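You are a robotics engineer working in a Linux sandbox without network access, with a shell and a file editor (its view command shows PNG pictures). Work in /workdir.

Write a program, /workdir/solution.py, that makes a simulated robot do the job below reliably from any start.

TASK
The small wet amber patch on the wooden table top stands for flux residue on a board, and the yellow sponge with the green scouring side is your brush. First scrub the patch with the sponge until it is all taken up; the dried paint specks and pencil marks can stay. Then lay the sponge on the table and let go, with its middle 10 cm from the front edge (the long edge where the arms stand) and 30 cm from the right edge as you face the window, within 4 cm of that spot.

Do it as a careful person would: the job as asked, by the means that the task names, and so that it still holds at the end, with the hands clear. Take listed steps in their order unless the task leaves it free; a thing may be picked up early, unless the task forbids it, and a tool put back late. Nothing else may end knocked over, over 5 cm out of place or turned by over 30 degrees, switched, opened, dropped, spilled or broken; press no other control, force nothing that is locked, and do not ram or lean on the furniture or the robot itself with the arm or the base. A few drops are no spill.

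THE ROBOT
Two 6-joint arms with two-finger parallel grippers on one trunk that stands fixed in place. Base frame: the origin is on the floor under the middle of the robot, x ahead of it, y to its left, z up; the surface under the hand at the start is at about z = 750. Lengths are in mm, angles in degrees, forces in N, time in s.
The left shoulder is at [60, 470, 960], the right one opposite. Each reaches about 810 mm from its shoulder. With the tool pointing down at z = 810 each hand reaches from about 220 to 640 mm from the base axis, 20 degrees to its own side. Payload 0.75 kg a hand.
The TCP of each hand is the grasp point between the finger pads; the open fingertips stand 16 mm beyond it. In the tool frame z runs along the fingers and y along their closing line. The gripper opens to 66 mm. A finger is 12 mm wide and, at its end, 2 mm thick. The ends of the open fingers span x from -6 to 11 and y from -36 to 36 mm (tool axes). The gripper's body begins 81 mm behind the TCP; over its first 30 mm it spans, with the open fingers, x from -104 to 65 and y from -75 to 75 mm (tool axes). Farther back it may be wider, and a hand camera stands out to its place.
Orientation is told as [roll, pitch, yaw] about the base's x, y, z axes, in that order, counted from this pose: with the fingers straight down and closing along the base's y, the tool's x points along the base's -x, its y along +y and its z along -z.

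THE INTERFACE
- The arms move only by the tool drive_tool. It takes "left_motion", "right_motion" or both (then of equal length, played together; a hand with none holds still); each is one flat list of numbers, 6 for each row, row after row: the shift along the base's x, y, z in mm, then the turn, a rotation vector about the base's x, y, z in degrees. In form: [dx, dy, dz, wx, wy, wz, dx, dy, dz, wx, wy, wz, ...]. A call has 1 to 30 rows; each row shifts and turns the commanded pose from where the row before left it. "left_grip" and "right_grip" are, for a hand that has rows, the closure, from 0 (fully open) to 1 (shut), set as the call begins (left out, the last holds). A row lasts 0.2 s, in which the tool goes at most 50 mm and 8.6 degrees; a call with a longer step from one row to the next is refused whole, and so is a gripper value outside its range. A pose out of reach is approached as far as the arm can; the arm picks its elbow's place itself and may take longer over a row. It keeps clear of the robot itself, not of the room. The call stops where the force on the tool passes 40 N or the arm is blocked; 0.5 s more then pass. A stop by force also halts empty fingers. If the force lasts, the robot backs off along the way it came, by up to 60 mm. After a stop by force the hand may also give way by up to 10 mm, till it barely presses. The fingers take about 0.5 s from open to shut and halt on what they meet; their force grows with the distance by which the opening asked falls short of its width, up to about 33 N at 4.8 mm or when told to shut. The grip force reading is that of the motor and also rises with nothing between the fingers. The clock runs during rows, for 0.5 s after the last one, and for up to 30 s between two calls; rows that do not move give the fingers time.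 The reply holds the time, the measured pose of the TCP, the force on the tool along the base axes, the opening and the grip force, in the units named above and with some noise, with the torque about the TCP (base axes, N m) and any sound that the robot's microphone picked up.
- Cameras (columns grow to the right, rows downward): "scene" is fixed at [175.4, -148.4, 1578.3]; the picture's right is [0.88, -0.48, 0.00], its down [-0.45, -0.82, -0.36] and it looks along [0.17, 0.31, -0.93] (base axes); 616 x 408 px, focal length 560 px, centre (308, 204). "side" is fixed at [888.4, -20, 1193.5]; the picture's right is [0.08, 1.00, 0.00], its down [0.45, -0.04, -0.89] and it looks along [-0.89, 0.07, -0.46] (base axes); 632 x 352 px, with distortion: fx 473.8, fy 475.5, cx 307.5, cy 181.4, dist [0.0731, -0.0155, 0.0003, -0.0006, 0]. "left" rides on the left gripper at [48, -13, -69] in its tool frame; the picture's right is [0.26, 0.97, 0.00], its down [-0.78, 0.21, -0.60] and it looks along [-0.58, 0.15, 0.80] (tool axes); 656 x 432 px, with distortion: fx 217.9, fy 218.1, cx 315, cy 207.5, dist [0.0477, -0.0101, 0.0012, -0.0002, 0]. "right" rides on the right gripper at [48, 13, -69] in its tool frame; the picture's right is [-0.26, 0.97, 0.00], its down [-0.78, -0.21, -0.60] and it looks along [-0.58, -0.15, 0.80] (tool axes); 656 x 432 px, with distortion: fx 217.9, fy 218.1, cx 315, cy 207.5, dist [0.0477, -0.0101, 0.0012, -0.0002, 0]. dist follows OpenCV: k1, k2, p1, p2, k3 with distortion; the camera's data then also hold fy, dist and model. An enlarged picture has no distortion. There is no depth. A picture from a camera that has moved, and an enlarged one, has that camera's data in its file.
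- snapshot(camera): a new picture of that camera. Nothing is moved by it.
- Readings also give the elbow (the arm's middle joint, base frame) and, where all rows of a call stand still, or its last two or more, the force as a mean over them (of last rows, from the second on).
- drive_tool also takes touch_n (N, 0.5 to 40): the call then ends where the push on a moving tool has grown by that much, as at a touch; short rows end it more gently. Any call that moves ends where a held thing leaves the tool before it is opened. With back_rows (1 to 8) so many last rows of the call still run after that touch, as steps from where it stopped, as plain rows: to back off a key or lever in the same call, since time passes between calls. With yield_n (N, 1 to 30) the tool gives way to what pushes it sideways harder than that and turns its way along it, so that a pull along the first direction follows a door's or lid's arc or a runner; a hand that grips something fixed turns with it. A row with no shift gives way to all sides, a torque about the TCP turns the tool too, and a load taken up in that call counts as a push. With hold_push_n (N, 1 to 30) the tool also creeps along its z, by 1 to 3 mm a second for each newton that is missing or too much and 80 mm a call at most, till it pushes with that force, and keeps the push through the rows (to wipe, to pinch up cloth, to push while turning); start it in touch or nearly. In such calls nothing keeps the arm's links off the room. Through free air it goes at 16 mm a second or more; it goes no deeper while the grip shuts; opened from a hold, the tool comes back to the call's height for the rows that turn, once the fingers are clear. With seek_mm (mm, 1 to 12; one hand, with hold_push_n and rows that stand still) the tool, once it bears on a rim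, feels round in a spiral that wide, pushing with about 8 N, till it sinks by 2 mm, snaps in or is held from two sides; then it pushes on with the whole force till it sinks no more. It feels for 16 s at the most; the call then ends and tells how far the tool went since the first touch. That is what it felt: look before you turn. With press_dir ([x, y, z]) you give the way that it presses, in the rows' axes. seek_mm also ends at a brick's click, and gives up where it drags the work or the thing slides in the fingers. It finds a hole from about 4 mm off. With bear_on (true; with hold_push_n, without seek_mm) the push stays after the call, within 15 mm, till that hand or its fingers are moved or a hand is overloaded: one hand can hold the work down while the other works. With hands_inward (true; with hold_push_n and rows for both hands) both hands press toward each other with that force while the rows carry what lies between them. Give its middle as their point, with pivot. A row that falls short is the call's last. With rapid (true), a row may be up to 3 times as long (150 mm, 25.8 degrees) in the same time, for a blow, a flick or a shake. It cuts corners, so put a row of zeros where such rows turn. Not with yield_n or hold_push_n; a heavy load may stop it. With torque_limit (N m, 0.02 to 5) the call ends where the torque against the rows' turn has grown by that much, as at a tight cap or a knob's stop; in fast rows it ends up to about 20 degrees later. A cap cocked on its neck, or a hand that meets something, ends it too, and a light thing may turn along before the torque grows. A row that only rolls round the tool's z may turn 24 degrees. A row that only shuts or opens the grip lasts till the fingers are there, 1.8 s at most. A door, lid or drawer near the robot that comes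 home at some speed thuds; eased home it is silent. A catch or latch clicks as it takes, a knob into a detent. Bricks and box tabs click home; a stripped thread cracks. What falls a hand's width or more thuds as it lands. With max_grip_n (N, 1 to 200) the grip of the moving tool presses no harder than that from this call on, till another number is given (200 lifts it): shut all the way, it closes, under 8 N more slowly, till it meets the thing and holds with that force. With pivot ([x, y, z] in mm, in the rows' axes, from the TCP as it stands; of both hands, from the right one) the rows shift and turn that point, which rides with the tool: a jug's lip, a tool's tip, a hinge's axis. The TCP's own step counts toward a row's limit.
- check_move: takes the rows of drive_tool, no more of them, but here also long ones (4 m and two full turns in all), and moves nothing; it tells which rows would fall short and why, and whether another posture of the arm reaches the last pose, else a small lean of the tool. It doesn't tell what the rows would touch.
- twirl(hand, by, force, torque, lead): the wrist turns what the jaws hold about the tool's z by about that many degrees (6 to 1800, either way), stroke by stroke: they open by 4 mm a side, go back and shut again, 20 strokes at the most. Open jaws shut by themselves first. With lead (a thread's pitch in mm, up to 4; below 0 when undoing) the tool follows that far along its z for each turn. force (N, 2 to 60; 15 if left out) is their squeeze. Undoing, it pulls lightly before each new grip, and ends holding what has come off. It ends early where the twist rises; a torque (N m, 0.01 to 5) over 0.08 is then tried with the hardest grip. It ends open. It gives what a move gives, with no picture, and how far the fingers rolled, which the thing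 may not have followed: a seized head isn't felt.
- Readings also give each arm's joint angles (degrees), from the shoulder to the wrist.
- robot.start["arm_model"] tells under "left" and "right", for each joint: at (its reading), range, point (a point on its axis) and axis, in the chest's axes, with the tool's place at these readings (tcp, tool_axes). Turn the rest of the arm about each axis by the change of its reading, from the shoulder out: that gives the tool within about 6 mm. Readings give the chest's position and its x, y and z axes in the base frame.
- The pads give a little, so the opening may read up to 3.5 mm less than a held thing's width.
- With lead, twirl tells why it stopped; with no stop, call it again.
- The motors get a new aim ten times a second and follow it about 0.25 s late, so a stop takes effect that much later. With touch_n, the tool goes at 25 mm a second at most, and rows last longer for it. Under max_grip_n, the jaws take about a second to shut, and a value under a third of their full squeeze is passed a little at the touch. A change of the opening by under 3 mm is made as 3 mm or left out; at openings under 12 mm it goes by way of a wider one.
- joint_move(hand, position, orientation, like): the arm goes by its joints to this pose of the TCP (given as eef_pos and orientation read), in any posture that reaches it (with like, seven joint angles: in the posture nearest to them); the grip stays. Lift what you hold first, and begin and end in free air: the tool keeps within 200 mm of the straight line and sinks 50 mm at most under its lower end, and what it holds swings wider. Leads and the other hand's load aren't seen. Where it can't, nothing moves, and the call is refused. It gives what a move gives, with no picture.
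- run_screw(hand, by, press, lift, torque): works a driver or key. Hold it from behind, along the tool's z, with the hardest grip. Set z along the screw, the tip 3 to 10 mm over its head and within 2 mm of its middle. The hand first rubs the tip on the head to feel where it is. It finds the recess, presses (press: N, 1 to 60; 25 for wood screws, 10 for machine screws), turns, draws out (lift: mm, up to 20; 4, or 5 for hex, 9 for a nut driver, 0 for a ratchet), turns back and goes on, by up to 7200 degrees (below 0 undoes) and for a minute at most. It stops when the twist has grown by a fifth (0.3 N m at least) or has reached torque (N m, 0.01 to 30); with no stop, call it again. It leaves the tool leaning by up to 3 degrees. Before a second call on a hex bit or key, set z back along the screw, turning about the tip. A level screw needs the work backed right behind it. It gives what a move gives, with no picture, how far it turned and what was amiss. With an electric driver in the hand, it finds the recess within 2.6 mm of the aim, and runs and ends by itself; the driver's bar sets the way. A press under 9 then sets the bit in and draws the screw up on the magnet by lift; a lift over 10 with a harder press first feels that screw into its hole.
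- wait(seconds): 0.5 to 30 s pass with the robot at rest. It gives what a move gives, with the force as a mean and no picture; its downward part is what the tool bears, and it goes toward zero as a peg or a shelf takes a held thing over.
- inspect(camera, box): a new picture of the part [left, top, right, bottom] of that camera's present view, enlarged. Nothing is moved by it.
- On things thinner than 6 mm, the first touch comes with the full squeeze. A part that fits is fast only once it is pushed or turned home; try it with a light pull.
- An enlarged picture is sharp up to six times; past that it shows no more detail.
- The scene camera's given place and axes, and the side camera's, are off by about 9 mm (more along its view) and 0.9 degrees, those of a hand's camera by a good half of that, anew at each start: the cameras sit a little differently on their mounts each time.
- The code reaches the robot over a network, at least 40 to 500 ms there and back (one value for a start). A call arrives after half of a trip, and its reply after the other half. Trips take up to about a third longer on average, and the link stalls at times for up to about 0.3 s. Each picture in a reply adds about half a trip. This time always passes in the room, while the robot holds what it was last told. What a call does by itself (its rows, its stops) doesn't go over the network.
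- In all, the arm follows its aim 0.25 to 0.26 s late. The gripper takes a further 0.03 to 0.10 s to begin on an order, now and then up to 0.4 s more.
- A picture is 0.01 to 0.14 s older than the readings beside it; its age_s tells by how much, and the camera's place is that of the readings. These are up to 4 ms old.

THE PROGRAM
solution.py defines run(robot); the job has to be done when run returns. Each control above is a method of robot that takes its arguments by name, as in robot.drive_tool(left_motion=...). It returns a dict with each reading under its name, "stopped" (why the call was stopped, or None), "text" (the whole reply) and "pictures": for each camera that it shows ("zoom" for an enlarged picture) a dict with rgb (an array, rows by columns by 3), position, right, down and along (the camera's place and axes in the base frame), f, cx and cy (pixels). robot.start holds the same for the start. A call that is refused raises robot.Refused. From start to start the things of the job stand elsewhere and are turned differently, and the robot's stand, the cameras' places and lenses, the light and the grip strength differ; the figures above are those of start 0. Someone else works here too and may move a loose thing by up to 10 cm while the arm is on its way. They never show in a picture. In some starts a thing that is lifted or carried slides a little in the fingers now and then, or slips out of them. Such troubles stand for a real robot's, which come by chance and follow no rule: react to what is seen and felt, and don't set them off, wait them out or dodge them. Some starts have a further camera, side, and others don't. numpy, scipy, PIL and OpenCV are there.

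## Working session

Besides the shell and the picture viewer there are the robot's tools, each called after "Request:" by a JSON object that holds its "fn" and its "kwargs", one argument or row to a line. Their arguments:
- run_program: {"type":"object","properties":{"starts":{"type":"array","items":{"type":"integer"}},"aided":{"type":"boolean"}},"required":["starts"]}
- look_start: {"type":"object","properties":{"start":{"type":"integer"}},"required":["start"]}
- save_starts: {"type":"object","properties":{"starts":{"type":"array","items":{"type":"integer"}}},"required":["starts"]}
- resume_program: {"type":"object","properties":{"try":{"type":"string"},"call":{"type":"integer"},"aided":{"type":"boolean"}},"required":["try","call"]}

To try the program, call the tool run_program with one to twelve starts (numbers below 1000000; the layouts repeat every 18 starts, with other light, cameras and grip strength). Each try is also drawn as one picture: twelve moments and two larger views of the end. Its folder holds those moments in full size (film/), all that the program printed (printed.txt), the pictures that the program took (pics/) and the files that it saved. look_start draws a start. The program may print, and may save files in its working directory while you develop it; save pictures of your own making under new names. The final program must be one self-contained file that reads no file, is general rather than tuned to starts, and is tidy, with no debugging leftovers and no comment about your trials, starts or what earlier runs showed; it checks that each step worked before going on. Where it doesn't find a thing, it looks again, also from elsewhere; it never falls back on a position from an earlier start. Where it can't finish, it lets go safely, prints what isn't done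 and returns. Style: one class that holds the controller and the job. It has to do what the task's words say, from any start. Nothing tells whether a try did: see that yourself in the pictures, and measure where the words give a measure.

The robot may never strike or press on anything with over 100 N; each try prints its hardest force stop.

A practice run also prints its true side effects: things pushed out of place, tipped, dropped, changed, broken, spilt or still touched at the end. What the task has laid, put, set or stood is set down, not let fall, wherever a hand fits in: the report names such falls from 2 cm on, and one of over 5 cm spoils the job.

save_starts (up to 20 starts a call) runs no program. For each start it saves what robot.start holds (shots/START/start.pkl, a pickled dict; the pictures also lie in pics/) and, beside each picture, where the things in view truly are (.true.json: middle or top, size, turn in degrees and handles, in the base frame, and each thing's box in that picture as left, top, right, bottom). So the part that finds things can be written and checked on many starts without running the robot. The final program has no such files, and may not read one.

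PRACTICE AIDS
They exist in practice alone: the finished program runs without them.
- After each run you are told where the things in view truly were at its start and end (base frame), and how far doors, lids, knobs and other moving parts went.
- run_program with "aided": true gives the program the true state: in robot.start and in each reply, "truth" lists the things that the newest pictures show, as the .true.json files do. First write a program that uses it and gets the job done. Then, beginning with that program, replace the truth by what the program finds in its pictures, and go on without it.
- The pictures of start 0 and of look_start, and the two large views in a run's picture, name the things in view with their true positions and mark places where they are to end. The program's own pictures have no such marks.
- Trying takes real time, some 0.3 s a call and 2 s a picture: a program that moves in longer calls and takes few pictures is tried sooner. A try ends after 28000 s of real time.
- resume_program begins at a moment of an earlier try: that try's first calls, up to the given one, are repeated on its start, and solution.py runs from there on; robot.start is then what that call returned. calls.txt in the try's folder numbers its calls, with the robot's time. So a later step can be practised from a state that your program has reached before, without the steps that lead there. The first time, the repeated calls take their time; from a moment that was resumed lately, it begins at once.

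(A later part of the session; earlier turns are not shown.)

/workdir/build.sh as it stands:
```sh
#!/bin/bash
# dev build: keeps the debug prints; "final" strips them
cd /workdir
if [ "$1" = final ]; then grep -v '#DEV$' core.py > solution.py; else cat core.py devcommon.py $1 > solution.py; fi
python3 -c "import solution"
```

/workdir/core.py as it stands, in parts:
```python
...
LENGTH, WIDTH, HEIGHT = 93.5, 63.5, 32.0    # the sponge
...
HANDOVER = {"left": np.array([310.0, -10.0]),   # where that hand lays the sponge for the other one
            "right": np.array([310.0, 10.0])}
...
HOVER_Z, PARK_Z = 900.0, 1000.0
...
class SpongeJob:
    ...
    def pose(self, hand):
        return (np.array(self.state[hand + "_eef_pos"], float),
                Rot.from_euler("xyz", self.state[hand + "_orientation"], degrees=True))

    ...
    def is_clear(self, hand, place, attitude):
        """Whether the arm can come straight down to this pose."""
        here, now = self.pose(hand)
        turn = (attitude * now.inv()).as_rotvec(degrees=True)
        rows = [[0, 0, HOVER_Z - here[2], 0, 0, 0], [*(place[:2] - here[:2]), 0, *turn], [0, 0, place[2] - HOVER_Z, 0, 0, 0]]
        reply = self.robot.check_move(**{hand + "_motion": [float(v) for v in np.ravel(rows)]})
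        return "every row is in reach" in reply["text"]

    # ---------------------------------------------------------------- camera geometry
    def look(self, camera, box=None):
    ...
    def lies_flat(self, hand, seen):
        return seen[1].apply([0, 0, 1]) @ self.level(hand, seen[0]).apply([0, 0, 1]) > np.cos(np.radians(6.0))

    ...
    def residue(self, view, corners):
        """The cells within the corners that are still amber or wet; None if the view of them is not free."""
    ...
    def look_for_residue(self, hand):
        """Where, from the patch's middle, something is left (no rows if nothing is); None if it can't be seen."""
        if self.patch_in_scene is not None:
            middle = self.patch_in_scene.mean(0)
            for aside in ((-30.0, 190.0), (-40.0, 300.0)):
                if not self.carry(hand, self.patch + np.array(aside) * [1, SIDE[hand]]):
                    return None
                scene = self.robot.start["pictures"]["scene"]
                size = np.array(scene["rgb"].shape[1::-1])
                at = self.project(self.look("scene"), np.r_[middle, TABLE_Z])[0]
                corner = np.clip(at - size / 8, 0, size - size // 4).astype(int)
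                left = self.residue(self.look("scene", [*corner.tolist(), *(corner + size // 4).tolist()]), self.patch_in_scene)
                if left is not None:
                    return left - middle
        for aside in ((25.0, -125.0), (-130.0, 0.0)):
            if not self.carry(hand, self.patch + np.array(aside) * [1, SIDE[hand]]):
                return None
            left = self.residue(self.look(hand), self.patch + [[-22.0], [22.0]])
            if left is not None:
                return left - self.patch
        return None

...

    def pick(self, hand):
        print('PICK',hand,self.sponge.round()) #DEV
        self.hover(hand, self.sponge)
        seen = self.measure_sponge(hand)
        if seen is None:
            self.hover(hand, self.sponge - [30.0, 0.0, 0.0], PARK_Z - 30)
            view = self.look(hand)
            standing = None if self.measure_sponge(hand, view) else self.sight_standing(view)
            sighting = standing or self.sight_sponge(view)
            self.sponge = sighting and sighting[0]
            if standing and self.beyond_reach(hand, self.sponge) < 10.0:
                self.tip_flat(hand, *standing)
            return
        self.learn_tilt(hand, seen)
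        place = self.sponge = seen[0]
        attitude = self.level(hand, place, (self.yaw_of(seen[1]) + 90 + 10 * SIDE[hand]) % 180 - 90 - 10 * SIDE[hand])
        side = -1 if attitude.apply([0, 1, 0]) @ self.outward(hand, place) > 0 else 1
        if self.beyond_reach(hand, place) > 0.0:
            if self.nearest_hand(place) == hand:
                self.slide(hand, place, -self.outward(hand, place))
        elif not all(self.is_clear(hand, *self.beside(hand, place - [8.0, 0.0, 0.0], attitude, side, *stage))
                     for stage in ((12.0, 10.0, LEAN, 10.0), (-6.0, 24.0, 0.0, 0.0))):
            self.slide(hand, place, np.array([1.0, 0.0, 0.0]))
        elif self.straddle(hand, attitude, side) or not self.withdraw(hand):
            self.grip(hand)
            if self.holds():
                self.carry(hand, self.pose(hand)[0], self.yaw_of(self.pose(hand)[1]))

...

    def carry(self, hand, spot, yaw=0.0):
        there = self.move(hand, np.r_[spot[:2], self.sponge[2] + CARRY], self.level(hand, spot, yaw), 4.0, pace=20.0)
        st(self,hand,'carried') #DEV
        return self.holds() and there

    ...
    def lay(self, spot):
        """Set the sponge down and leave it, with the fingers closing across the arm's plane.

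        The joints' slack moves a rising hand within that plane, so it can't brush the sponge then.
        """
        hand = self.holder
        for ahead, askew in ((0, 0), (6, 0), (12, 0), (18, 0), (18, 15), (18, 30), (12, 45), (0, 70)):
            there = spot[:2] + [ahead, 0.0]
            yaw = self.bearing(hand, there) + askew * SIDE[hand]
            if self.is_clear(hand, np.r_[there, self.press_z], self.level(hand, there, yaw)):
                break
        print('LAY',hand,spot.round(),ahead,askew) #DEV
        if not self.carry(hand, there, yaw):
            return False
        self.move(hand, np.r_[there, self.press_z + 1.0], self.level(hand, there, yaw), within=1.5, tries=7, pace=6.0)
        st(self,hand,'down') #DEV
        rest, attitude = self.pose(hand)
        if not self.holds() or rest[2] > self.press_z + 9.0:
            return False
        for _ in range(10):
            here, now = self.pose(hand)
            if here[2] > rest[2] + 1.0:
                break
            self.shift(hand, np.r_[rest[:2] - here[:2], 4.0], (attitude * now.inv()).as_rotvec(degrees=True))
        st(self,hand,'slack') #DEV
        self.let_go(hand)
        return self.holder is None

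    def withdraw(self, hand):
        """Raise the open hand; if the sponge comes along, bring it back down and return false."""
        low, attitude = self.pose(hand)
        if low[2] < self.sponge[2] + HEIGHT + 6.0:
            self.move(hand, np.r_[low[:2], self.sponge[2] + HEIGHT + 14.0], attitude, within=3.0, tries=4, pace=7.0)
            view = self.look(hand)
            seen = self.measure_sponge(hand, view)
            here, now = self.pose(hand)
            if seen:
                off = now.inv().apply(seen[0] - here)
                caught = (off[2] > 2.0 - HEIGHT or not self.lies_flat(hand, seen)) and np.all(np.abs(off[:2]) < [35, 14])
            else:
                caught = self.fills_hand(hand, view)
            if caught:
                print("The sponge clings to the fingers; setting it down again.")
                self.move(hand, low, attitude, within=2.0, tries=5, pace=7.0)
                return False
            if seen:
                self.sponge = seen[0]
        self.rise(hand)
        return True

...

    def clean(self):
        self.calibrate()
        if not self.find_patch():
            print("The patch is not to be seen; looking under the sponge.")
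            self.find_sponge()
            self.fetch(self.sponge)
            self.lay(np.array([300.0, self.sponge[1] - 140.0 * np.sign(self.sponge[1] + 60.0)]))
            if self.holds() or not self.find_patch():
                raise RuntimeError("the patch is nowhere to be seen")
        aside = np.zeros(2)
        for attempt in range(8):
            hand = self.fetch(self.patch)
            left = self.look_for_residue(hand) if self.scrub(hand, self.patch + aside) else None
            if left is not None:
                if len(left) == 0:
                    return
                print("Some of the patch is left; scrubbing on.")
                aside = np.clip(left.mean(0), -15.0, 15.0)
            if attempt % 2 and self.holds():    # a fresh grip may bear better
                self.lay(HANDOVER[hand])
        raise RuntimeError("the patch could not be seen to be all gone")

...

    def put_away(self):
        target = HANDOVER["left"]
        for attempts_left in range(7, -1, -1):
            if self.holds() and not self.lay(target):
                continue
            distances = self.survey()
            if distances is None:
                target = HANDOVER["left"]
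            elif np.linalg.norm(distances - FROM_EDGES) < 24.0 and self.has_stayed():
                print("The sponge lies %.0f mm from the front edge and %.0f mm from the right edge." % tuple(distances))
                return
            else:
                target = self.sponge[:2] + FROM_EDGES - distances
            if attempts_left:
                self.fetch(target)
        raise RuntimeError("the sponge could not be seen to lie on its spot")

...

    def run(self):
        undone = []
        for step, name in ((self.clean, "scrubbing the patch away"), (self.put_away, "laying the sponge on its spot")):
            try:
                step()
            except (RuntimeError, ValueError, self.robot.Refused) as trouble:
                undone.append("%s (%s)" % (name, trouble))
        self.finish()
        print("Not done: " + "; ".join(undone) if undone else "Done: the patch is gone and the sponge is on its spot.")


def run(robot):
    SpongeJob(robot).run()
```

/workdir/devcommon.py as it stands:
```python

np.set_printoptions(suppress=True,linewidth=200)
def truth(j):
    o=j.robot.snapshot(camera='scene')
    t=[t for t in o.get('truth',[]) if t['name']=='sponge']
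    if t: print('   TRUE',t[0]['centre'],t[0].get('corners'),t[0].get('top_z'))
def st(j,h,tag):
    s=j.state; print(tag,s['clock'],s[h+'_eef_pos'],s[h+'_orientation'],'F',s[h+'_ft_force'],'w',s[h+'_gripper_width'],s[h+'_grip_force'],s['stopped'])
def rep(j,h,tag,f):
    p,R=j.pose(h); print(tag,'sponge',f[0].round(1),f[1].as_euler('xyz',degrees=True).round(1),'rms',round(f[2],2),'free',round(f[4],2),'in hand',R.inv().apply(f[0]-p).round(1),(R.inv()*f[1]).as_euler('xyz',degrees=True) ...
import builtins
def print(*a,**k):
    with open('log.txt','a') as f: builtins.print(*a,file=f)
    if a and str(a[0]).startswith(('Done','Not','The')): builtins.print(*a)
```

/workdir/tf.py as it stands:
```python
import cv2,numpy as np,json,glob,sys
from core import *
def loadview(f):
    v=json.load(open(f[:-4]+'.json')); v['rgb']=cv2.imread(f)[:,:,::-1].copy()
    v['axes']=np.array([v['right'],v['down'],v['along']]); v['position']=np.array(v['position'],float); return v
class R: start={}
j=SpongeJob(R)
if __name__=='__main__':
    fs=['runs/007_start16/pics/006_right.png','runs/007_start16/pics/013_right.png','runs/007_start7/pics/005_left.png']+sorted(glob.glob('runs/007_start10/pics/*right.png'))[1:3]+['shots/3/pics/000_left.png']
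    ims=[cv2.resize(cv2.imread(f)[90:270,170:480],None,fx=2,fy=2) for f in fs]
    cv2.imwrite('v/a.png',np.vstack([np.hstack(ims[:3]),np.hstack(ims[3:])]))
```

```bash
cd /workdir && python3 - <<'E'
s=open('core.py').read()
def rep(a,b):
    global s
    assert s.count(a)==1,(s.count(a),a)
    s=s.replace(a,b)
rep('''        rows = [[0, 0, HOVER_Z - here[2], 0, 0, 0], [*(place[:2] - here[:2]), 0, *turn], [0, 0, place[2] - HOVER_Z, 0, 0, 0]]
''','''        rows = [[0, 0, HOVER_Z - here[2], 0, 0, 0],
                [*(place[:2] - here[:2]), 0, *turn],
                [0, 0, place[2] - HOVER_Z, 0, 0, 0]]
''')
rep('''                left = self.residue(self.look("scene", [*corner.tolist(), *(corner + size // 4).tolist()]), self.patch_in_scene)
''','''                box = np.r_[corner, corner + size // 4].tolist()
                left = self.residue(self.look("scene", box), self.patch_in_scene)
''')
rep('''                caught = (off[2] > 2.0 - HEIGHT or not self.lies_flat(hand, seen)) and np.all(np.abs(off[:2]) < [35, 14])
''','''                lifted = off[2] > 2.0 - HEIGHT or not self.lies_flat(hand, seen)
                caught = lifted and np.all(np.abs(off[:2]) < [35, 14])
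''')
rep('''    def pick(self, hand):
''','''    def pick(self, hand):
        """One try at the sponge: take it up, or else find it again or bring it to where it can be taken."""
''')
rep('''    def carry(self, hand, spot, yaw=0.0):
''','''    def carry(self, hand, spot, yaw=0.0):
        """Take the sponge over the spot, low above the table; true if it is still held there."""
''')
rep('''    def clean(self):
''','''    def clean(self):
        """Scrub till a close look shows nothing left of the patch."""
''')
rep('''    def put_away(self):
        target = HANDOVER["left"]
        for attempts_left in range(7, -1, -1):
''','''    def put_away(self):
        """Lay the sponge down, measure it against the table's edges and move it till it is on its spot."""
        target = HANDOVER["left"]
        for attempts_left in range(9, -1, -1):
''')
rep('''    def run(self):
''','''    def run(self):
        """Do the job; the sponge is put away even if the scrubbing could not be finished."""
''')
rep('''        for _ in range(10):
            here, now = self.pose(hand)
            if here[2] > rest[2] + 1.0:
''','''        for _ in range(10):     # take up the slack while the fingers are still shut
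            here, now = self.pose(hand)
            if here[2] > rest[2] + 1.0:
''')
open('core.py','w').write(s)
E
./build.sh final; cp core.py core_v10.py; awk 'length>120 {print FNR": "length}' solution.py; grep -n -i -E "dbg|DEV|trace|open\(|truth|st\(self" solution.py; python3 - <<'E'
import ast,re
src=open('solution.py').read(); t=ast.parse(src)
for n in ast.walk(t):
    if isinstance(n,ast.FunctionDef):
        if len(re.findall(r'\b'+n.name+r'\b',src))<2: print('unused def',n.name)
        st={x.id for x in ast.walk(n) if isinstance(x,ast.Name) and isinstance(x.ctx,ast.Store)}|{a.arg for a in n.args.args}
        ld={x.id for x in ast.walk(n) if isinstance(x,ast.Name) and isinstance(x.ctx,ast.Load)}
        u=st-ld-{'_'}
        if u: print(n.name,'unused',u)
for c in set(re.findall(r'\b[A-Z][A-Z_]{2,}\b',src)):
    if len(re.findall(r'\b'+c+r'\b',src))<2 and not c.startswith(('MORPH','INTER','RETR','CHAIN','CC_')): print('const',c)
print([i+1 for i,l in enumerate(src.split('\n')) if l!=l.rstrip()], re.findall(r'\n\n\n    def \w+',src))
E
sed -n 1,48p solution.py; md5sum solution.py; python3 -c "
print([(n,n%18) for n in range(7002,7014)])"
```

```text
unused def __init__
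[] []
"""Scrub the amber patch off the table with the sponge, then lay the sponge on its spot.

Lengths are in mm, angles in degrees, forces in N, all in the robot's base frame.
"""
import cv2
import numpy as np
from scipy.ndimage import median_filter
from scipy.optimize import least_squares
from scipy.spatial.transform import Rotation as Rot

TABLE_Z = 750.0
LENGTH, WIDTH, HEIGHT = 93.5, 63.5, 32.0    # the sponge
FROM_EDGES = np.array([100.0, 300.0])       # where it is to end: from the front and the right edge

SIDE = {"left": 1, "right": -1}
OTHER = {"left": "right", "right": "left"}
TOOL_DOWN = np.diag([-1.0, 1.0, -1.0])      # the tool's axes at orientation zero
FINGERTIP = np.array([0.0, 33.0, -16.0])    # inner edge of the open left finger, from a level hand's TCP
REACH = 580.0                               # from the shoulder, with the fingers straight down
HANDOVER = {"left": np.array([310.0, -10.0]),   # where that hand lays the sponge for the other one
            "right": np.array([310.0, 10.0])}
WORKSPACE = (170.0, -420.0), (640.0, 420.0)
HOVER_Z, PARK_Z = 900.0, 1000.0

GRIP_N = 9.0
GRIP_DEPTH = 20.0                           # of the fingertips under the sponge's top
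LEAN = 15.0                                 # of the hand while its first finger goes down
CARRY = 34.0                                # of the TCP over the lying sponge's middle
SQUASH = 6.5                                # of the held sponge as it is set on the table
PUSH_N = 5.0                                # on the table while scrubbing
STROKE = 45.0                               # to either side of the patch


class SpongeJob:
    def __init__(self, robot):
        self.robot = robot
        self.state = robot.start
        self.mount_error = {}       # hand -> its camera's true place and roll, against the given ones
        self.tilt = {hand: np.zeros(3) for hand in SIDE}    # what a level hand reads, in the arm's plane
        self.sponge = None          # its middle, where it last lay
        self.holder = None
        self.grip_width = None
        self.press_z = None         # TCP height at which the held sponge is pressed on the table
        self.patch = None           # its middle, for the hand that scrubs
        self.patch_in_scene = None  # its corners, for the scene camera

    # ---------------------------------------------------------------- moving

f83a35769d3f7362cc183517b2f768fc  solution.py
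[(7002, 0), (7003, 1), (7004, 2), (7005, 3), (7006, 4), (7007, 5), (7008, 6), (7009, 7), (7010, 8), (7011, 9), (7012, 10), (7013, 11)]
```

Request:
{"fn": "run_program", "kwargs": {
  "starts": [7002,7003,7004,7005,7006,7007,7008,7009,7010]
}}

```text
start 7002: the program ran to its end; ended at 268 s after 151 calls; force stops 0; side effects: none; picture: runs/030_start7002/film.png
truly, at the start (base frame, mm): sponge middle [383.0, -31.0, 766.0]; painting table top [650.0, 400.0, 750.0], turned -90.0 degrees; shape worksheet middle [625.0, -100.0, 750.0], its own corners [[515.0, 45.0, 750.0], [525.0, -252.0, 750.0], [735.0, -245.0, 750.0], [725.0, 52.0, 750.0]], 100% lying open; round brush middle [602.0, 187.0, 760.0], turned 0.0 degrees; fine brush middle [602.0, 165.0, 759.0], turned 0.0 degrees; thick brush middle [602.0, 143.0, 761.0], turned 0.0 degrees; brush rest middle [645.0, 165.0, 758.0], turned -90.0 degrees; jar cap middle [622.0, 406.0, 783.0], turned 147.0 degrees; paint jar middle [622.0, 406.0, 768.0], turned 147.0 degrees
truly, at the end (base frame, mm): sponge middle [322.0, -22.0, 766.0]; painting table top [650.0, 400.0, 750.0], turned -90.0 degrees; jar cap middle [569.0, 424.0, 783.0], turned -55.0 degrees; paint jar middle [569.0, 424.0, 768.0], turned -55.0 degrees; paint jar middle [587.0, 484.0, 768.0], turned -90.0 degrees; jar cap middle [622.0, 406.0, 783.0], turned 147.0 degrees; paint jar middle [622.0, 406.0, 768.0], turned 147.0 degrees; paint jar middle [621.0, 485.0, 768.0], turned -90.0 degrees; letter worksheet middle [637.0, 409.0, 750.0], its own corners [[532.0, 557.0, 750.0], [532.0, 260.0, 750.0], [742.0, 260.0, 750.0], [742.0, 557.0, 750.0]], 100% lying open; paint jar middle [654.0, 485.0, 768.0], turned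 -90.0 degrees
The sponge clings to the fingers; setting it down again.
The sponge lies 79 mm from the front edge and 302 mm from the right edge.
Done: the patch is gone and the sponge is on its spot.

start 7003: the program ran to its end; ended at 282 s after 175 calls; force stops 0; side effects: none; picture: runs/030_start7003/film.png
truly, at the start (base frame, mm): sponge middle [365.0, -96.0, 766.0]; painting table top [650.0, 400.0, 750.0], turned -90.0 degrees; fine brush middle [601.0, 165.0, 759.0], turned 0.0 degrees; round brush middle [601.0, 187.0, 760.0], turned 0.0 degrees; thick brush middle [601.0, 143.0, 761.0], turned 0.0 degrees; shape worksheet middle [625.0, -100.0, 750.0], its own corners [[515.0, 45.0, 750.0], [525.0, -252.0, 750.0], [735.0, -245.0, 750.0], [725.0, 52.0, 750.0]], 100% lying open; brush rest middle [645.0, 165.0, 758.0], turned -90.0 degrees; jar cap middle [569.0, 424.0, 783.0], turned -55.0 degrees; paint jar middle [569.0, 424.0, 768.0], turned -55.0 degrees
truly, at the end (base frame, mm): sponge middle [349.0, -16.0, 766.0]; letter worksheet middle [637.0, 409.0, 750.0], its own corners [[532.0, 557.0, 750.0], [532.0, 260.0, 750.0], [742.0, 260.0, 750.0], [742.0, 557.0, 750.0]], 100% lying open
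The sponge lies 104 mm from the front edge and 302 mm from the right edge.
Done: the patch is gone and the sponge is on its spot.

start 7004: the program ran to its end; ended at 331 s after 183 calls; force stops 0; side effects: none; picture: runs/030_start7004/film.png
truly, at the start (base frame, mm): sponge middle [349.0, -73.0, 766.0]; painting table top [650.0, 350.0, 750.0], turned -90.0 degrees; fine brush middle [602.0, 115.0, 759.0], turned 0.0 degrees; round brush middle [602.0, 137.0, 760.0], turned 0.0 degrees; thick brush middle [601.0, 93.0, 761.0], turned 0.0 degrees; brush rest middle [645.0, 115.0, 758.0], turned -90.0 degrees; shape worksheet middle [625.0, -150.0, 750.0], its own corners [[515.0, -5.0, 750.0], [525.0, -302.0, 750.0], [735.0, -295.0, 750.0], [725.0, 2.0, 750.0]], 100% lying open; jar cap middle [569.0, 374.0, 783.0], turned -55.0 degrees; paint jar middle [569.0, 374.0, 768.0], turned -55.0 degrees; jar cap middle [622.0, 356.0, 783.0], turned 147.0 degrees; paint jar middle [622.0, 356.0, 768.0], turned 147.0 degrees; letter worksheet middle [637.0, 359.0, 750.0], its own corners [[532.0, 507.0, 750.0], [532.0, 210.0, 750.0], [742.0, 210.0, 750.0], [742.0, 507.0, 750.0]], 100% lying open; paint jar middle [587.0, 434.0, 768.0], turned -90.0 degrees; paint jar middle [621.0, 435.0, 768.0], turned -90.0 degrees; rinsing glass middle [800.0, 135.0, 796.0], turned -90.0 degrees; paint jar middle [654.0, 435.0, 768.0], turned -90.0 degrees
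truly, at the end (base frame, mm): 
The sponge lies 114 mm from the front edge and 292 mm from the right edge.
Done: the patch is gone and the sponge is on its spot.

start 7005: the program ran to its end; ended at 341 s after 188 calls; force stops 0; side effects: none; picture: runs/030_start7005/film.png
truly, at the start (base frame, mm): sponge middle [426.0, -70.0, 766.0]; painting table top [650.0, 350.0, 750.0], turned -90.0 degrees; round brush middle [602.0, 137.0, 760.0], turned 0.0 degrees; fine brush middle [602.0, 115.0, 759.0], turned 0.0 degrees; thick brush middle [601.0, 93.0, 761.0], turned 0.0 degrees; jar cap middle [569.0, 374.0, 783.0], turned -55.0 degrees; paint jar middle [569.0, 374.0, 768.0], turned -55.0 degrees; brush rest middle [645.0, 115.0, 758.0], turned -90.0 degrees; jar cap middle [622.0, 356.0, 783.0], turned 147.0 degrees; paint jar middle [622.0, 356.0, 768.0], turned 147.0 degrees; letter worksheet middle [637.0, 359.0, 750.0], its own corners [[532.0, 507.0, 750.0], [532.0, 210.0, 750.0], [742.0, 210.0, 750.0], [742.0, 507.0, 750.0]], 100% lying open; shape worksheet middle [625.0, -150.0, 750.0], its own corners [[515.0, -5.0, 750.0], [525.0, -302.0, 750.0], [735.0, -295.0, 750.0], [725.0, 2.0, 750.0]], 100% lying open; paint jar middle [621.0, 435.0, 768.0], turned -90.0 degrees; paint jar middle [654.0, 435.0, 768.0], turned -90.0 degrees
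truly, at the end (base frame, mm): sponge middle [344.0, -65.0, 766.0]; jar cap middle [569.0, 374.0, 783.0], turned -55.0 degrees; paint jar middle [569.0, 374.0, 768.0], turned -55.0 degrees; letter worksheet middle [637.0, 359.0, 750.0], its own corners [[532.0, 507.0, 750.0], [532.0, 210.0, 750.0], [742.0, 210.0, 750.0], [742.0, 507.0, 750.0]], 100% lying open
The sponge lies 99 mm from the front edge and 300 mm from the right edge.
Done: the patch is gone and the sponge is on its spot.

start 7006: the program ran to its end; ended at 340 s after 182 calls; force stops 0; side effects: none; picture: runs/030_start7006/film.png
truly, at the start (base frame, mm): sponge middle [409.0, -106.0, 766.0]; painting table top [650.0, 350.0, 750.0], turned -90.0 degrees; fine brush middle [602.0, 115.0, 759.0], turned 0.0 degrees; round brush middle [602.0, 137.0, 760.0], turned 0.0 degrees; thick brush middle [601.0, 93.0, 761.0], turned 0.0 degrees; shape worksheet middle [625.0, -150.0, 750.0], its own corners [[515.0, -5.0, 750.0], [525.0, -302.0, 750.0], [735.0, -295.0, 750.0], [725.0, 2.0, 750.0]], 100% lying open; brush rest middle [645.0, 115.0, 758.0], turned -90.0 degrees; jar cap middle [569.0, 374.0, 783.0], turned -55.0 degrees; paint jar middle [569.0, 374.0, 768.0], turned -55.0 degrees; jar cap middle [622.0, 356.0, 783.0], turned 147.0 degrees
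truly, at the end (base frame, mm): sponge middle [332.0, -71.0, 766.0]; painting table top [650.0, 350.0, 750.0], turned -90.0 degrees; jar cap middle [569.0, 374.0, 783.0], turned -55.0 degrees; paint jar middle [569.0, 374.0, 768.0], turned -55.0 degrees; jar cap middle [622.0, 356.0, 783.0], turned 147.0 degrees; paint jar middle [622.0, 356.0, 768.0], turned 147.0 degrees; letter worksheet middle [637.0, 359.0, 750.0], its own corners [[532.0, 507.0, 750.0], [532.0, 210.0, 750.0], [742.0, 210.0, 750.0], [742.0, 507.0, 750.0]], 100% lying open
The sponge lies 92 mm from the front edge and 303 mm from the right edge.
Done: the patch is gone and the sponge is on its spot.

start 7007: the program ran to its end; ended at 204 s after 124 calls; force stops 0; side effects: none; picture: runs/030_start7007/film.png
truly, at the start (base frame, mm): sponge middle [353.0, -151.0, 766.0]; fine brush middle [552.0, 165.0, 759.0], turned 0.0 degrees; thick brush middle [552.0, 143.0, 761.0], turned 0.0 degrees; round brush middle [552.0, 187.0, 760.0], turned 0.0 degrees; shape worksheet middle [575.0, -100.0, 750.0], its own corners [[465.0, 45.0, 750.0], [475.0, -252.0, 750.0], [685.0, -245.0, 750.0], [675.0, 52.0, 750.0]], 100% lying open; brush rest middle [595.0, 165.0, 758.0], turned -90.0 degrees; jar cap middle [519.0, 424.0, 783.0], turned -55.0 degrees; paint jar middle [519.0, 424.0, 768.0], turned -55.0 degrees; letter worksheet middle [587.0, 409.0, 750.0], its own corners [[482.0, 557.0, 750.0], [482.0, 260.0, 750.0], [692.0, 260.0, 750.0], [692.0, 557.0, 750.0]], 100% lying open; rinsing glass middle [750.0, 185.0, 796.0], turned -90.0 degrees; paint jar middle [537.0, 484.0, 768.0], turned -90.0 degrees; mixing dish middle [775.0, 65.0, 765.0], turned -90.0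 degrees
truly, at the end (base frame, mm): sponge middle [309.0, -10.0, 766.0]; letter worksheet middle [587.0, 409.0, 750.0], its own corners [[482.0, 557.0, 750.0], [482.0, 260.0, 750.0], [692.0, 260.0, 750.0], [692.0, 557.0, 750.0]], 100% lying open; round brush middle [552.0, 187.0, 760.0], turned 0.0 degrees; fine brush middle [552.0, 165.0, 759.0], turned 0.0 degrees; thick brush middle [552.0, 143.0, 761.0], turned 0.0 degrees
The sponge lies 116 mm from the front edge and 307 mm from the right edge.
Done: the patch is gone and the sponge is on its spot.

start 7008: the program ran to its end; ended at 493 s after 289 calls; force stops 0; side effects: none; picture: runs/030_start7008/film.png
truly, at the start (base frame, mm): sponge middle [265.0, -157.0, 766.0]; painting table top [600.0, 300.0, 750.0], turned -90.0 degrees; fine brush middle [551.0, 65.0, 759.0], turned 0.0 degrees; thick brush middle [551.0, 43.0, 761.0], turned 0.0 degrees; round brush middle [551.0, 87.0, 760.0], turned 0.0 degrees; brush rest middle [595.0, 65.0, 758.0], turned -90.0 degrees; shape worksheet middle [575.0, -200.0, 750.0], its own corners [[465.0, -55.0, 750.0], [475.0, -352.0, 750.0], [685.0, -345.0, 750.0], [675.0, -48.0, 750.0]], 100% lying open; jar cap middle [519.0, 324.0, 783.0], turned -55.0 degrees; jar cap middle [572.0, 306.0, 783.0], turned 148.0 degrees; paint jar middle [519.0, 324.0, 768.0], turned -55.0 degrees; paint jar middle [572.0, 306.0, 768.0], turned 148.0 degrees; rinsing glass middle [750.0, 85.0, 796.0], turned -90.0 degrees; letter worksheet middle [587.0, 309.0, 750.0], its own corners [[482.0, 457.0, 750.0], [482.0, 160.0, 750.0], [692.0, 160.0, 750.0], [692.0, 457.0, 750.0]], 100% lying open; mixing dish middle [775.0, -35.0, 765.0], turned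 -90.0 degrees; paint jar middle [537.0, 384.0, 768.0], turned -90.0 degrees; paint jar middle [570.0, 385.0, 768.0], turned -90.0 degrees
truly, at the end (base frame, mm): 
The sponge clings to the fingers; setting it down again.
The sponge clings to the fingers; setting it down again.
The sponge clings to the fingers; setting it down again.
The sponge clings to the fingers; setting it down again.
The sponge lies 105 mm from the front edge and 296 mm from the right edge.
Done: the patch is gone and the sponge is on its spot.

start 7009: the program ran to its end; ended at 330 s after 181 calls; force stops 0; side effects: none; picture: runs/030_start7009/film.png
truly, at the start (base frame, mm): sponge middle [230.0, 21.0, 766.0]; painting table top [550.0, 400.0, 750.0], turned -90.0 degrees; shape worksheet middle [525.0, -100.0, 750.0], its own corners [[415.0, 45.0, 750.0], [425.0, -252.0, 750.0], [635.0, -245.0, 750.0], [625.0, 52.0, 750.0]], 100% lying open; jar cap middle [469.0, 424.0, 783.0], turned -55.0 degrees; round brush middle [502.0, 187.0, 760.0], turned 0.0 degrees; fine brush middle [502.0, 165.0, 759.0], turned 0.0 degrees; jar cap middle [522.0, 406.0, 783.0], turned 147.0 degrees; thick brush middle [502.0, 143.0, 761.0], turned 0.0 degrees; paint jar middle [469.0, 424.0, 768.0], turned -55.0 degrees; brush rest middle [545.0, 165.0, 758.0], turned -90.0 degrees; paint jar middle [522.0, 406.0, 768.0], turned 147.0 degrees; letter worksheet middle [537.0, 409.0, 750.0], its own corners [[432.0, 557.0, 750.0], [432.0, 260.0, 750.0], [642.0, 260.0, 750.0], [642.0, 557.0, 750.0]], 100% lying open; paint jar middle [487.0, 484.0, 768.0], turned -90.0 degrees; paint jar middle [521.0, 485.0, 768.0], turned -90.0 degrees; paint jar middle [589.0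, 486.0, 768.0], turned -90.0 degrees; rinsing glass middle [700.0, 185.0, 796.0], turned -90.0 degrees
truly, at the end (base frame, mm): sponge middle [255.0, -16.0, 766.0]; painting table top [550.0, 400.0, 750.0], turned -90.0 degrees; jar cap middle [469.0, 424.0, 783.0], turned -55.0 degrees; paint jar middle [469.0, 424.0, 768.0], turned -55.0 degrees; jar cap middle [522.0, 406.0, 783.0], turned 147.0 degrees; paint jar middle [487.0, 484.0, 768.0], turned -90.0 degrees; paint jar middle [522.0, 406.0, 768.0], turned 147.0 degrees; paint jar middle [521.0, 485.0, 768.0], turned -90.0 degrees; letter worksheet middle [537.0, 409.0, 750.0], its own corners [[432.0, 557.0, 750.0], [432.0, 260.0, 750.0], [642.0, 260.0, 750.0], [642.0, 557.0, 750.0]], 100% lying open; paint jar middle [554.0, 486.0, 768.0], turned -90.0 degrees; jar cap middle [513.0, 594.0, 756.0], turned 30.0 degrees; paint jar middle [589.0, 486.0, 768.0], turned -90.0 degrees; round brush middle [502.0, 187.0, 760.0], turned 0.0 degrees; fine brush middle [502.0, 165.0, 759.0], turned 0.0 degrees; thick brush middle [502.0, 143.0, 761.0], turned 0.0 degrees; jar cap middle [560.0, 606.0, 756.0], turned -40.0 degrees
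The sponge clings to the fingers; setting it down again.
The sponge lies 102 mm from the front edge and 303 mm from the right edge.
Done: the patch is gone and the sponge is on its spot.

start 7010: the program ran to its end; ended at 181 s after 112 calls; force stops 0; side effects: none; picture: runs/030_start7010/film.png
truly, at the start (base frame, mm): sponge middle [284.0, -4.0, 766.0]; painting table top [600.0, 400.0, 750.0], turned -90.0 degrees; shape worksheet middle [575.0, -100.0, 750.0], its own corners [[465.0, 45.0, 750.0], [475.0, -252.0, 750.0], [685.0, -245.0, 750.0], [675.0, 52.0, 750.0]], 100% lying open; fine brush middle [551.0, 165.0, 759.0], turned 0.0 degrees; thick brush middle [551.0, 143.0, 761.0], turned 0.0 degrees; round brush middle [551.0, 187.0, 760.0], turned 0.0 degrees; brush rest middle [595.0, 165.0, 758.0], turned -90.0 degrees; mixing dish middle [775.0, -40.0, 765.0], turned -90.0 degrees; paint jar middle [572.0, 406.0, 768.0], turned 148.0 degrees
truly, at the end (base frame, mm): sponge middle [312.0, -22.0, 766.0]; letter worksheet middle [587.0, 409.0, 750.0], its own corners [[482.0, 557.0, 750.0], [482.0, 260.0, 750.0], [692.0, 260.0, 750.0], [692.0, 557.0, 750.0]], 100% lying open; round brush middle [551.0, 187.0, 760.0], turned 0.0 degrees; fine brush middle [551.0, 165.0, 759.0], turned 0.0 degrees; thick brush middle [551.0, 143.0, 761.0], turned 0.0 degrees
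The sponge clings to the fingers; setting it down again.
The sponge lies 117 mm from the front edge and 298 mm from the right edge.
Done: the patch is gone and the sponge is on its spot.
```

```bash
cd /workdir; python3 verify.py runs/030_start*
```

```text
7002 layout 0 goal [340 -20] end [322. -21.] miss 18 
7003 layout 1 goal [340 -20] end [348. -13.] miss 11 
7004 layout 2 goal [340 -70] end [356. -65.] miss 17 
7005 layout 3 goal [340 -70] end [342. -66.] miss 5 
7006 layout 4 goal [340 -70] end [332. -71.] miss 8 
7007 layout 5 goal [290 -20] end [310.  -6.] miss 25 
7008 layout 6 goal [ 290 -120] end [ 300. -126.] miss 12 
7009 layout 7 goal [240 -20] end [256. -16.] miss 16 
7010 layout 8 goal [290 -20] end [312. -23.] miss 23 
```

View /workdir/v/a.png

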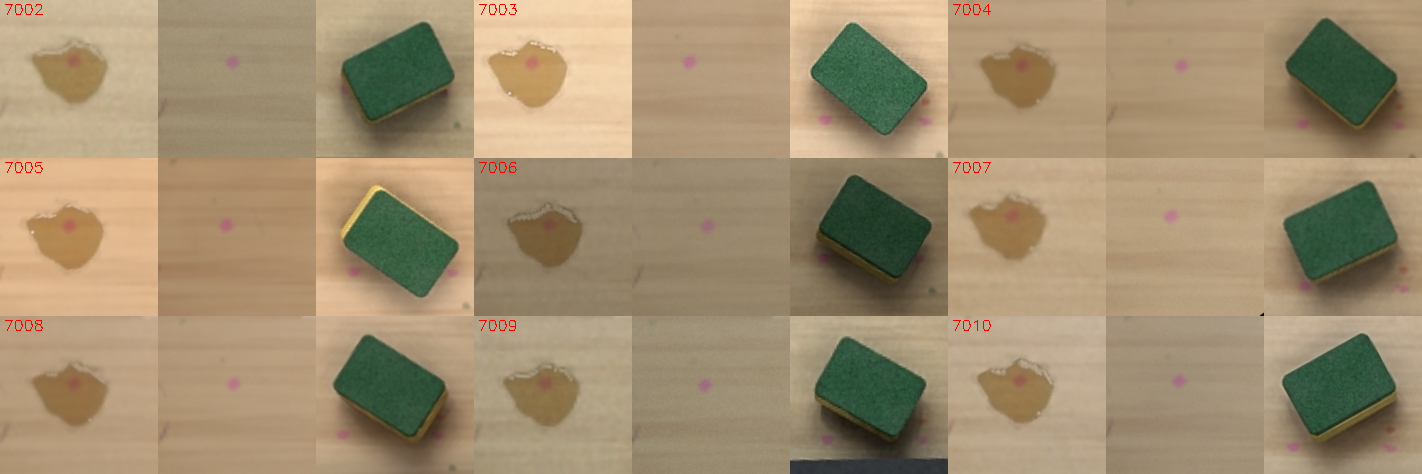

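Request:
{"fn": "run_program", "kwargs": {
  "starts": [90009,90010,90011,90012,90013,90014,90015,90016,90017]
}}

```text
start 90009: the program ran to its end; ended at 349 s after 208 calls; force stops 0; side effects: none; picture: runs/031_start90009/film.png
truly, at the start (base frame, mm): sponge middle [371.0, -16.0, 766.0]; painting table top [650.0, 350.0, 750.0], turned -90.0 degrees; shape worksheet middle [625.0, -150.0, 750.0], its own corners [[515.0, -5.0, 750.0], [525.0, -302.0, 750.0], [735.0, -295.0, 750.0], [725.0, 2.0, 750.0]], 100% lying open; round brush middle [602.0, 137.0, 760.0], turned 0.0 degrees; fine brush middle [602.0, 115.0, 759.0], turned 0.0 degrees; thick brush middle [601.0, 93.0, 761.0], turned 0.0 degrees; jar cap middle [569.0, 374.0, 783.0], turned -55.0 degrees; paint jar middle [569.0, 374.0, 768.0], turned -55.0 degrees; brush rest middle [645.0, 115.0, 758.0], turned -90.0 degrees; jar cap middle [622.0, 356.0, 783.0], turned 147.0 degrees
truly, at the end (base frame, mm): 
The sponge clings to the fingers; setting it down again.
The sponge stands on its side; laying it flat.
The sponge lies 98 mm from the front edge and 297 mm from the right edge.
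Done: the patch is gone and the sponge is on its spot.

start 90010: the program ran to its end; ended at 312 s after 196 calls; force stops 0; side effects: none; picture: runs/031_start90010/film.png
truly, at the start (base frame, mm): sponge middle [410.0, -230.0, 766.0]; painting table top [650.0, 300.0, 750.0], turned -90.0 degrees; shape worksheet middle [625.0, -200.0, 750.0], its own corners [[515.0, -55.0, 750.0], [525.0, -352.0, 750.0], [735.0, -345.0, 750.0], [725.0, -48.0, 750.0]], 100% lying open; fine brush middle [601.0, 65.0, 759.0], turned 0.0 degrees; thick brush middle [601.0, 43.0, 761.0], turned 0.0 degrees; round brush middle [601.0, 87.0, 760.0], turned 0.0 degrees; brush rest middle [645.0, 65.0, 758.0], turned -90.0 degrees; jar cap middle [569.0, 324.0, 783.0], turned -55.0 degrees; paint jar middle [569.0, 324.0, 768.0], turned -55.0 degrees; jar cap middle [622.0, 306.0, 783.0], turned 148.0 degrees
truly, at the end (base frame, mm): 
The sponge clings to the fingers; setting it down again.
The sponge lies 110 mm from the front edge and 309 mm from the right edge.
Done: the patch is gone and the sponge is on its spot.

start 90011: the program ran to its end; ended at 331 s after 191 calls; force stops 0; side effects: none; picture: runs/031_start90011/film.png
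truly, at the start (base frame, mm): sponge middle [330.0, -100.0, 766.0]; fine brush middle [552.0, 115.0, 759.0], turned 0.0 degrees; round brush middle [552.0, 137.0, 760.0], turned 0.0 degrees; thick brush middle [551.0, 93.0, 761.0], turned 0.0 degrees; brush rest middle [595.0, 115.0, 758.0], turned -90.0 degrees; shape worksheet middle [575.0, -150.0, 750.0], its own corners [[465.0, -5.0, 750.0], [475.0, -302.0, 750.0], [685.0, -295.0, 750.0], [675.0, 2.0, 750.0]], 100% lying open; jar cap middle [519.0, 374.0, 783.0], turned -55.0 degrees; paint jar middle [519.0, 374.0, 768.0], turned -55.0 degrees; letter worksheet middle [587.0, 359.0, 750.0], its own corners [[482.0, 507.0, 750.0], [482.0, 210.0, 750.0], [692.0, 210.0, 750.0], [692.0, 507.0, 750.0]], 100% lying open; paint jar middle [537.0, 434.0, 768.0], turned -90.0 degrees; rinsing glass middle [750.0, 135.0, 796.0], turned -90.0 degrees; paint jar middle [571.0, 435.0, 768.0], turned -90.0 degrees; mixing dish middle [775.0, 15.0, 765.0], turned -90.0 degrees
truly, at the end (base frame, mm): sponge middle [277.0, -73.0, 766.0]; painting table top [600.0, 350.0, 750.0], turned -90.0 degrees; jar cap middle [519.0, 374.0, 783.0], turned -55.0 degrees; paint jar middle [519.0, 374.0, 768.0], turned -55.0 degrees; paint jar middle [537.0, 434.0, 768.0], turned -90.0 degrees; jar cap middle [572.0, 356.0, 783.0], turned 147.0 degrees; paint jar middle [572.0, 356.0, 768.0], turned 147.0 degrees; letter worksheet middle [587.0, 359.0, 750.0], its own corners [[482.0, 507.0, 750.0], [482.0, 210.0, 750.0], [692.0, 210.0, 750.0], [692.0, 507.0, 750.0]], 100% lying open
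The sponge lies 88 mm from the front edge and 299 mm from the right edge.
Done: the patch is gone and the sponge is on its spot.

start 90012: the program ran to its end; ended at 325 s after 193 calls; force stops 0; side effects: sponge on the floor; sponge was dropped, not set down; sponge was let fall 88 cm into its place; picture: runs/031_start90012/film.png
truly, at the start (base frame, mm): sponge middle [385.0, -200.0, 766.0]; painting table top [600.0, 300.0, 750.0], turned -90.0 degrees; shape worksheet middle [575.0, -200.0, 750.0], its own corners [[465.0, -55.0, 750.0], [475.0, -352.0, 750.0], [685.0, -345.0, 750.0], [675.0, -48.0, 750.0]], 100% lying open; fine brush middle [551.0, 65.0, 759.0], turned 0.0 degrees; round brush middle [551.0, 87.0, 760.0], turned 0.0 degrees; thick brush middle [551.0, 43.0, 761.0], turned 0.0 degrees; brush rest middle [595.0, 65.0, 758.0], turned -90.0 degrees; jar cap middle [572.0, 306.0, 783.0], turned 148.0 degrees; letter worksheet middle [587.0, 309.0, 750.0], its own corners [[482.0, 457.0, 750.0], [482.0, 160.0, 750.0], [692.0, 160.0, 750.0], [692.0, 457.0, 750.0]], 100% lying open; mixing dish middle [775.0, -140.0, 765.0], turned -90.0 degrees; paint jar middle [537.0, 384.0, 768.0], turned -90.0 degrees
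truly, at the end (base frame, mm): 
The sponge stands on its side; laying it flat.
Not done: scrubbing the patch away (the sponge is nowhere to be seen); laying the sponge on its spot (the sponge is nowhere to be seen)

start 90013: the program ran to its end; ended at 291 s after 174 calls; force stops 0; side effects: none; picture: runs/031_start90013/film.png
truly, at the start (base frame, mm): sponge middle [399.0, -119.0, 766.0]; painting table top [650.0, 300.0, 750.0], turned -90.0 degrees; shape worksheet middle [625.0, -200.0, 750.0], its own corners [[515.0, -55.0, 750.0], [525.0, -352.0, 750.0], [735.0, -345.0, 750.0], [725.0, -48.0, 750.0]], 100% lying open; round brush middle [602.0, 87.0, 760.0], turned 0.0 degrees; fine brush middle [602.0, 65.0, 759.0], turned 0.0 degrees; thick brush middle [601.0, 43.0, 761.0], turned 0.0 degrees; paint jar middle [569.0, 324.0, 768.0], turned -55.0 degrees; brush rest middle [645.0, 65.0, 758.0], turned -90.0 degrees; jar cap middle [622.0, 306.0, 783.0], turned 147.0 degrees; paint jar middle [622.0, 306.0, 768.0], turned 147.0 degrees
truly, at the end (base frame, mm): 
The sponge lies 88 mm from the front edge and 306 mm from the right edge.
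Done: the patch is gone and the sponge is on its spot.

start 90014: the program ran to its end; ended at 328 s after 198 calls; force stops 0; side effects: none; picture: runs/031_start90014/film.png
truly, at the start (base frame, mm): sponge middle [404.0, -118.0, 766.0]; painting table top [600.0, 350.0, 750.0], turned -90.0 degrees; fine brush middle [552.0, 115.0, 759.0], turned 0.0 degrees; round brush middle [552.0, 137.0, 760.0], turned 0.0 degrees; thick brush middle [551.0, 93.0, 761.0], turned 0.0 degrees; brush rest middle [595.0, 115.0, 758.0], turned -90.0 degrees; jar cap middle [519.0, 374.0, 783.0], turned -55.0 degrees; shape worksheet middle [575.0, -150.0, 750.0], its own corners [[465.0, -5.0, 750.0], [475.0, -302.0, 750.0], [685.0, -295.0, 750.0], [675.0, 2.0, 750.0]], 100% lying open; paint jar middle [519.0, 374.0, 768.0], turned -55.0 degrees; jar cap middle [572.0, 356.0, 783.0], turned 147.0 degrees; paint jar middle [572.0, 356.0, 768.0], turned 147.0 degrees
truly, at the end (base frame, mm): 
Some of the patch is left; scrubbing on.
The sponge lies 98 mm from the front edge and 303 mm from the right edge.
Done: the patch is gone and the sponge is on its spot.

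start 90015: the program ran to its end; ended at 320 s after 191 calls; force stops 0; side effects: none; picture: runs/031_start90015/film.png
truly, at the start (base frame, mm): sponge middle [318.0, -38.0, 766.0]; painting table top [600.0, 350.0, 750.0], turned -90.0 degrees; round brush middle [552.0, 137.0, 760.0], turned 0.0 degrees; fine brush middle [552.0, 115.0, 759.0], turned 0.0 degrees; thick brush middle [551.0, 93.0, 761.0], turned 0.0 degrees; jar cap middle [519.0, 374.0, 783.0], turned -55.0 degrees; brush rest middle [595.0, 115.0, 758.0], turned -90.0 degrees; paint jar middle [519.0, 374.0, 768.0], turned -55.0 degrees; jar cap middle [572.0, 356.0, 783.0], turned 147.0 degrees; paint jar middle [572.0, 356.0, 768.0], turned 147.0 degrees; letter worksheet middle [587.0, 359.0, 750.0], its own corners [[482.0, 507.0, 750.0], [482.0, 210.0, 750.0], [692.0, 210.0, 750.0], [692.0, 507.0, 750.0]], 100% lying open; paint jar middle [537.0, 434.0, 768.0], turned -90.0 degrees; paint jar middle [571.0, 435.0, 768.0], turned -90.0 degrees; shape worksheet middle [575.0, -150.0, 750.0], its own corners [[465.0, -5.0, 750.0], [475.0, -302.0, 750.0], [685.0, -295.0, 750.0], [675.0, 2.0, 750.0]], 100% lying open; paint jar middle [639.0, 436.0, 768.0], turned -90.0 degrees; rinsing glass middle [750.0, 135.0, 796.0], turned -90.0 degrees
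truly, at the end (base frame, mm): 
The sponge clings to the fingers; setting it down again.
The sponge lies 99 mm from the front edge and 303 mm from the right edge.
Done: the patch is gone and the sponge is on its spot.

start 90016: the program ran to its end; ended at 348 s after 211 calls; force stops 0; side effects: none; picture: runs/031_start90016/film.png
truly, at the start (base frame, mm): sponge middle [336.0, -112.0, 766.0]; painting table top [550.0, 400.0, 750.0], turned -90.0 degrees; round brush middle [502.0, 187.0, 760.0], turned 0.0 degrees; fine brush middle [502.0, 165.0, 759.0], turned 0.0 degrees; thick brush middle [502.0, 143.0, 761.0], turned 0.0 degrees; brush rest middle [545.0, 165.0, 758.0], turned -90.0 degrees; jar cap middle [469.0, 424.0, 783.0], turned -55.0 degrees; jar cap middle [522.0, 406.0, 783.0], turned 147.0 degrees; paint jar middle [469.0, 424.0, 768.0], turned -55.0 degrees; paint jar middle [522.0, 406.0, 768.0], turned 147.0 degrees; shape worksheet middle [525.0, -100.0, 750.0], its own corners [[415.0, 45.0, 750.0], [425.0, -252.0, 750.0], [635.0, -245.0, 750.0], [625.0, 52.0, 750.0]], 100% lying open; letter worksheet middle [537.0, 409.0, 750.0], its own corners [[432.0, 557.0, 750.0], [432.0, 260.0, 750.0], [642.0, 260.0, 750.0], [642.0, 557.0, 750.0]], 100% lying open; paint jar middle [487.0, 484.0, 768.0], turned -90.0 degrees; paint jar middle [521.0, 485.0, 768.0], turned -90.0 degrees; rinsing glass middle [700.0, 185.0, 796.0], turned -90.0 degrees; paint jar middle [554.0, 486.0, 768.0], turned -90.0 degrees
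truly, at the end (base frame, mm): 
The sponge clings to the fingers; setting it down again.
The sponge clings to the fingers; setting it down again.
The sponge has slipped; taking it up anew.
The sponge lies 95 mm from the front edge and 304 mm from the right edge.
Done: the patch is gone and the sponge is on its spot.

start 90017: the program ran to its end; ended at 286 s after 174 calls; force stops 0; side effects: none; picture: runs/031_start90017/film.png
truly, at the start (base frame, mm): sponge middle [351.0, -185.0, 766.0]; shape worksheet middle [575.0, -150.0, 750.0], its own corners [[465.0, -5.0, 750.0], [475.0, -302.0, 750.0], [685.0, -295.0, 750.0], [675.0, 2.0, 750.0]], 100% lying open; fine brush middle [551.0, 115.0, 759.0], turned 0.0 degrees; thick brush middle [551.0, 93.0, 761.0], turned 0.0 degrees; round brush middle [551.0, 137.0, 760.0], turned 0.0 degrees; brush rest middle [595.0, 115.0, 758.0], turned -90.0 degrees
truly, at the end (base frame, mm): sponge middle [294.0, -68.0, 766.0]; paint jar middle [519.0, 374.0, 768.0], turned -55.0 degrees; letter worksheet middle [587.0, 359.0, 750.0], its own corners [[482.0, 507.0, 750.0], [482.0, 210.0, 750.0], [692.0, 210.0, 750.0], [692.0, 507.0, 750.0]], 100% lying open
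The sponge lies 101 mm from the front edge and 303 mm from the right edge.
Done: the patch is gone and the sponge is on its spot.
```

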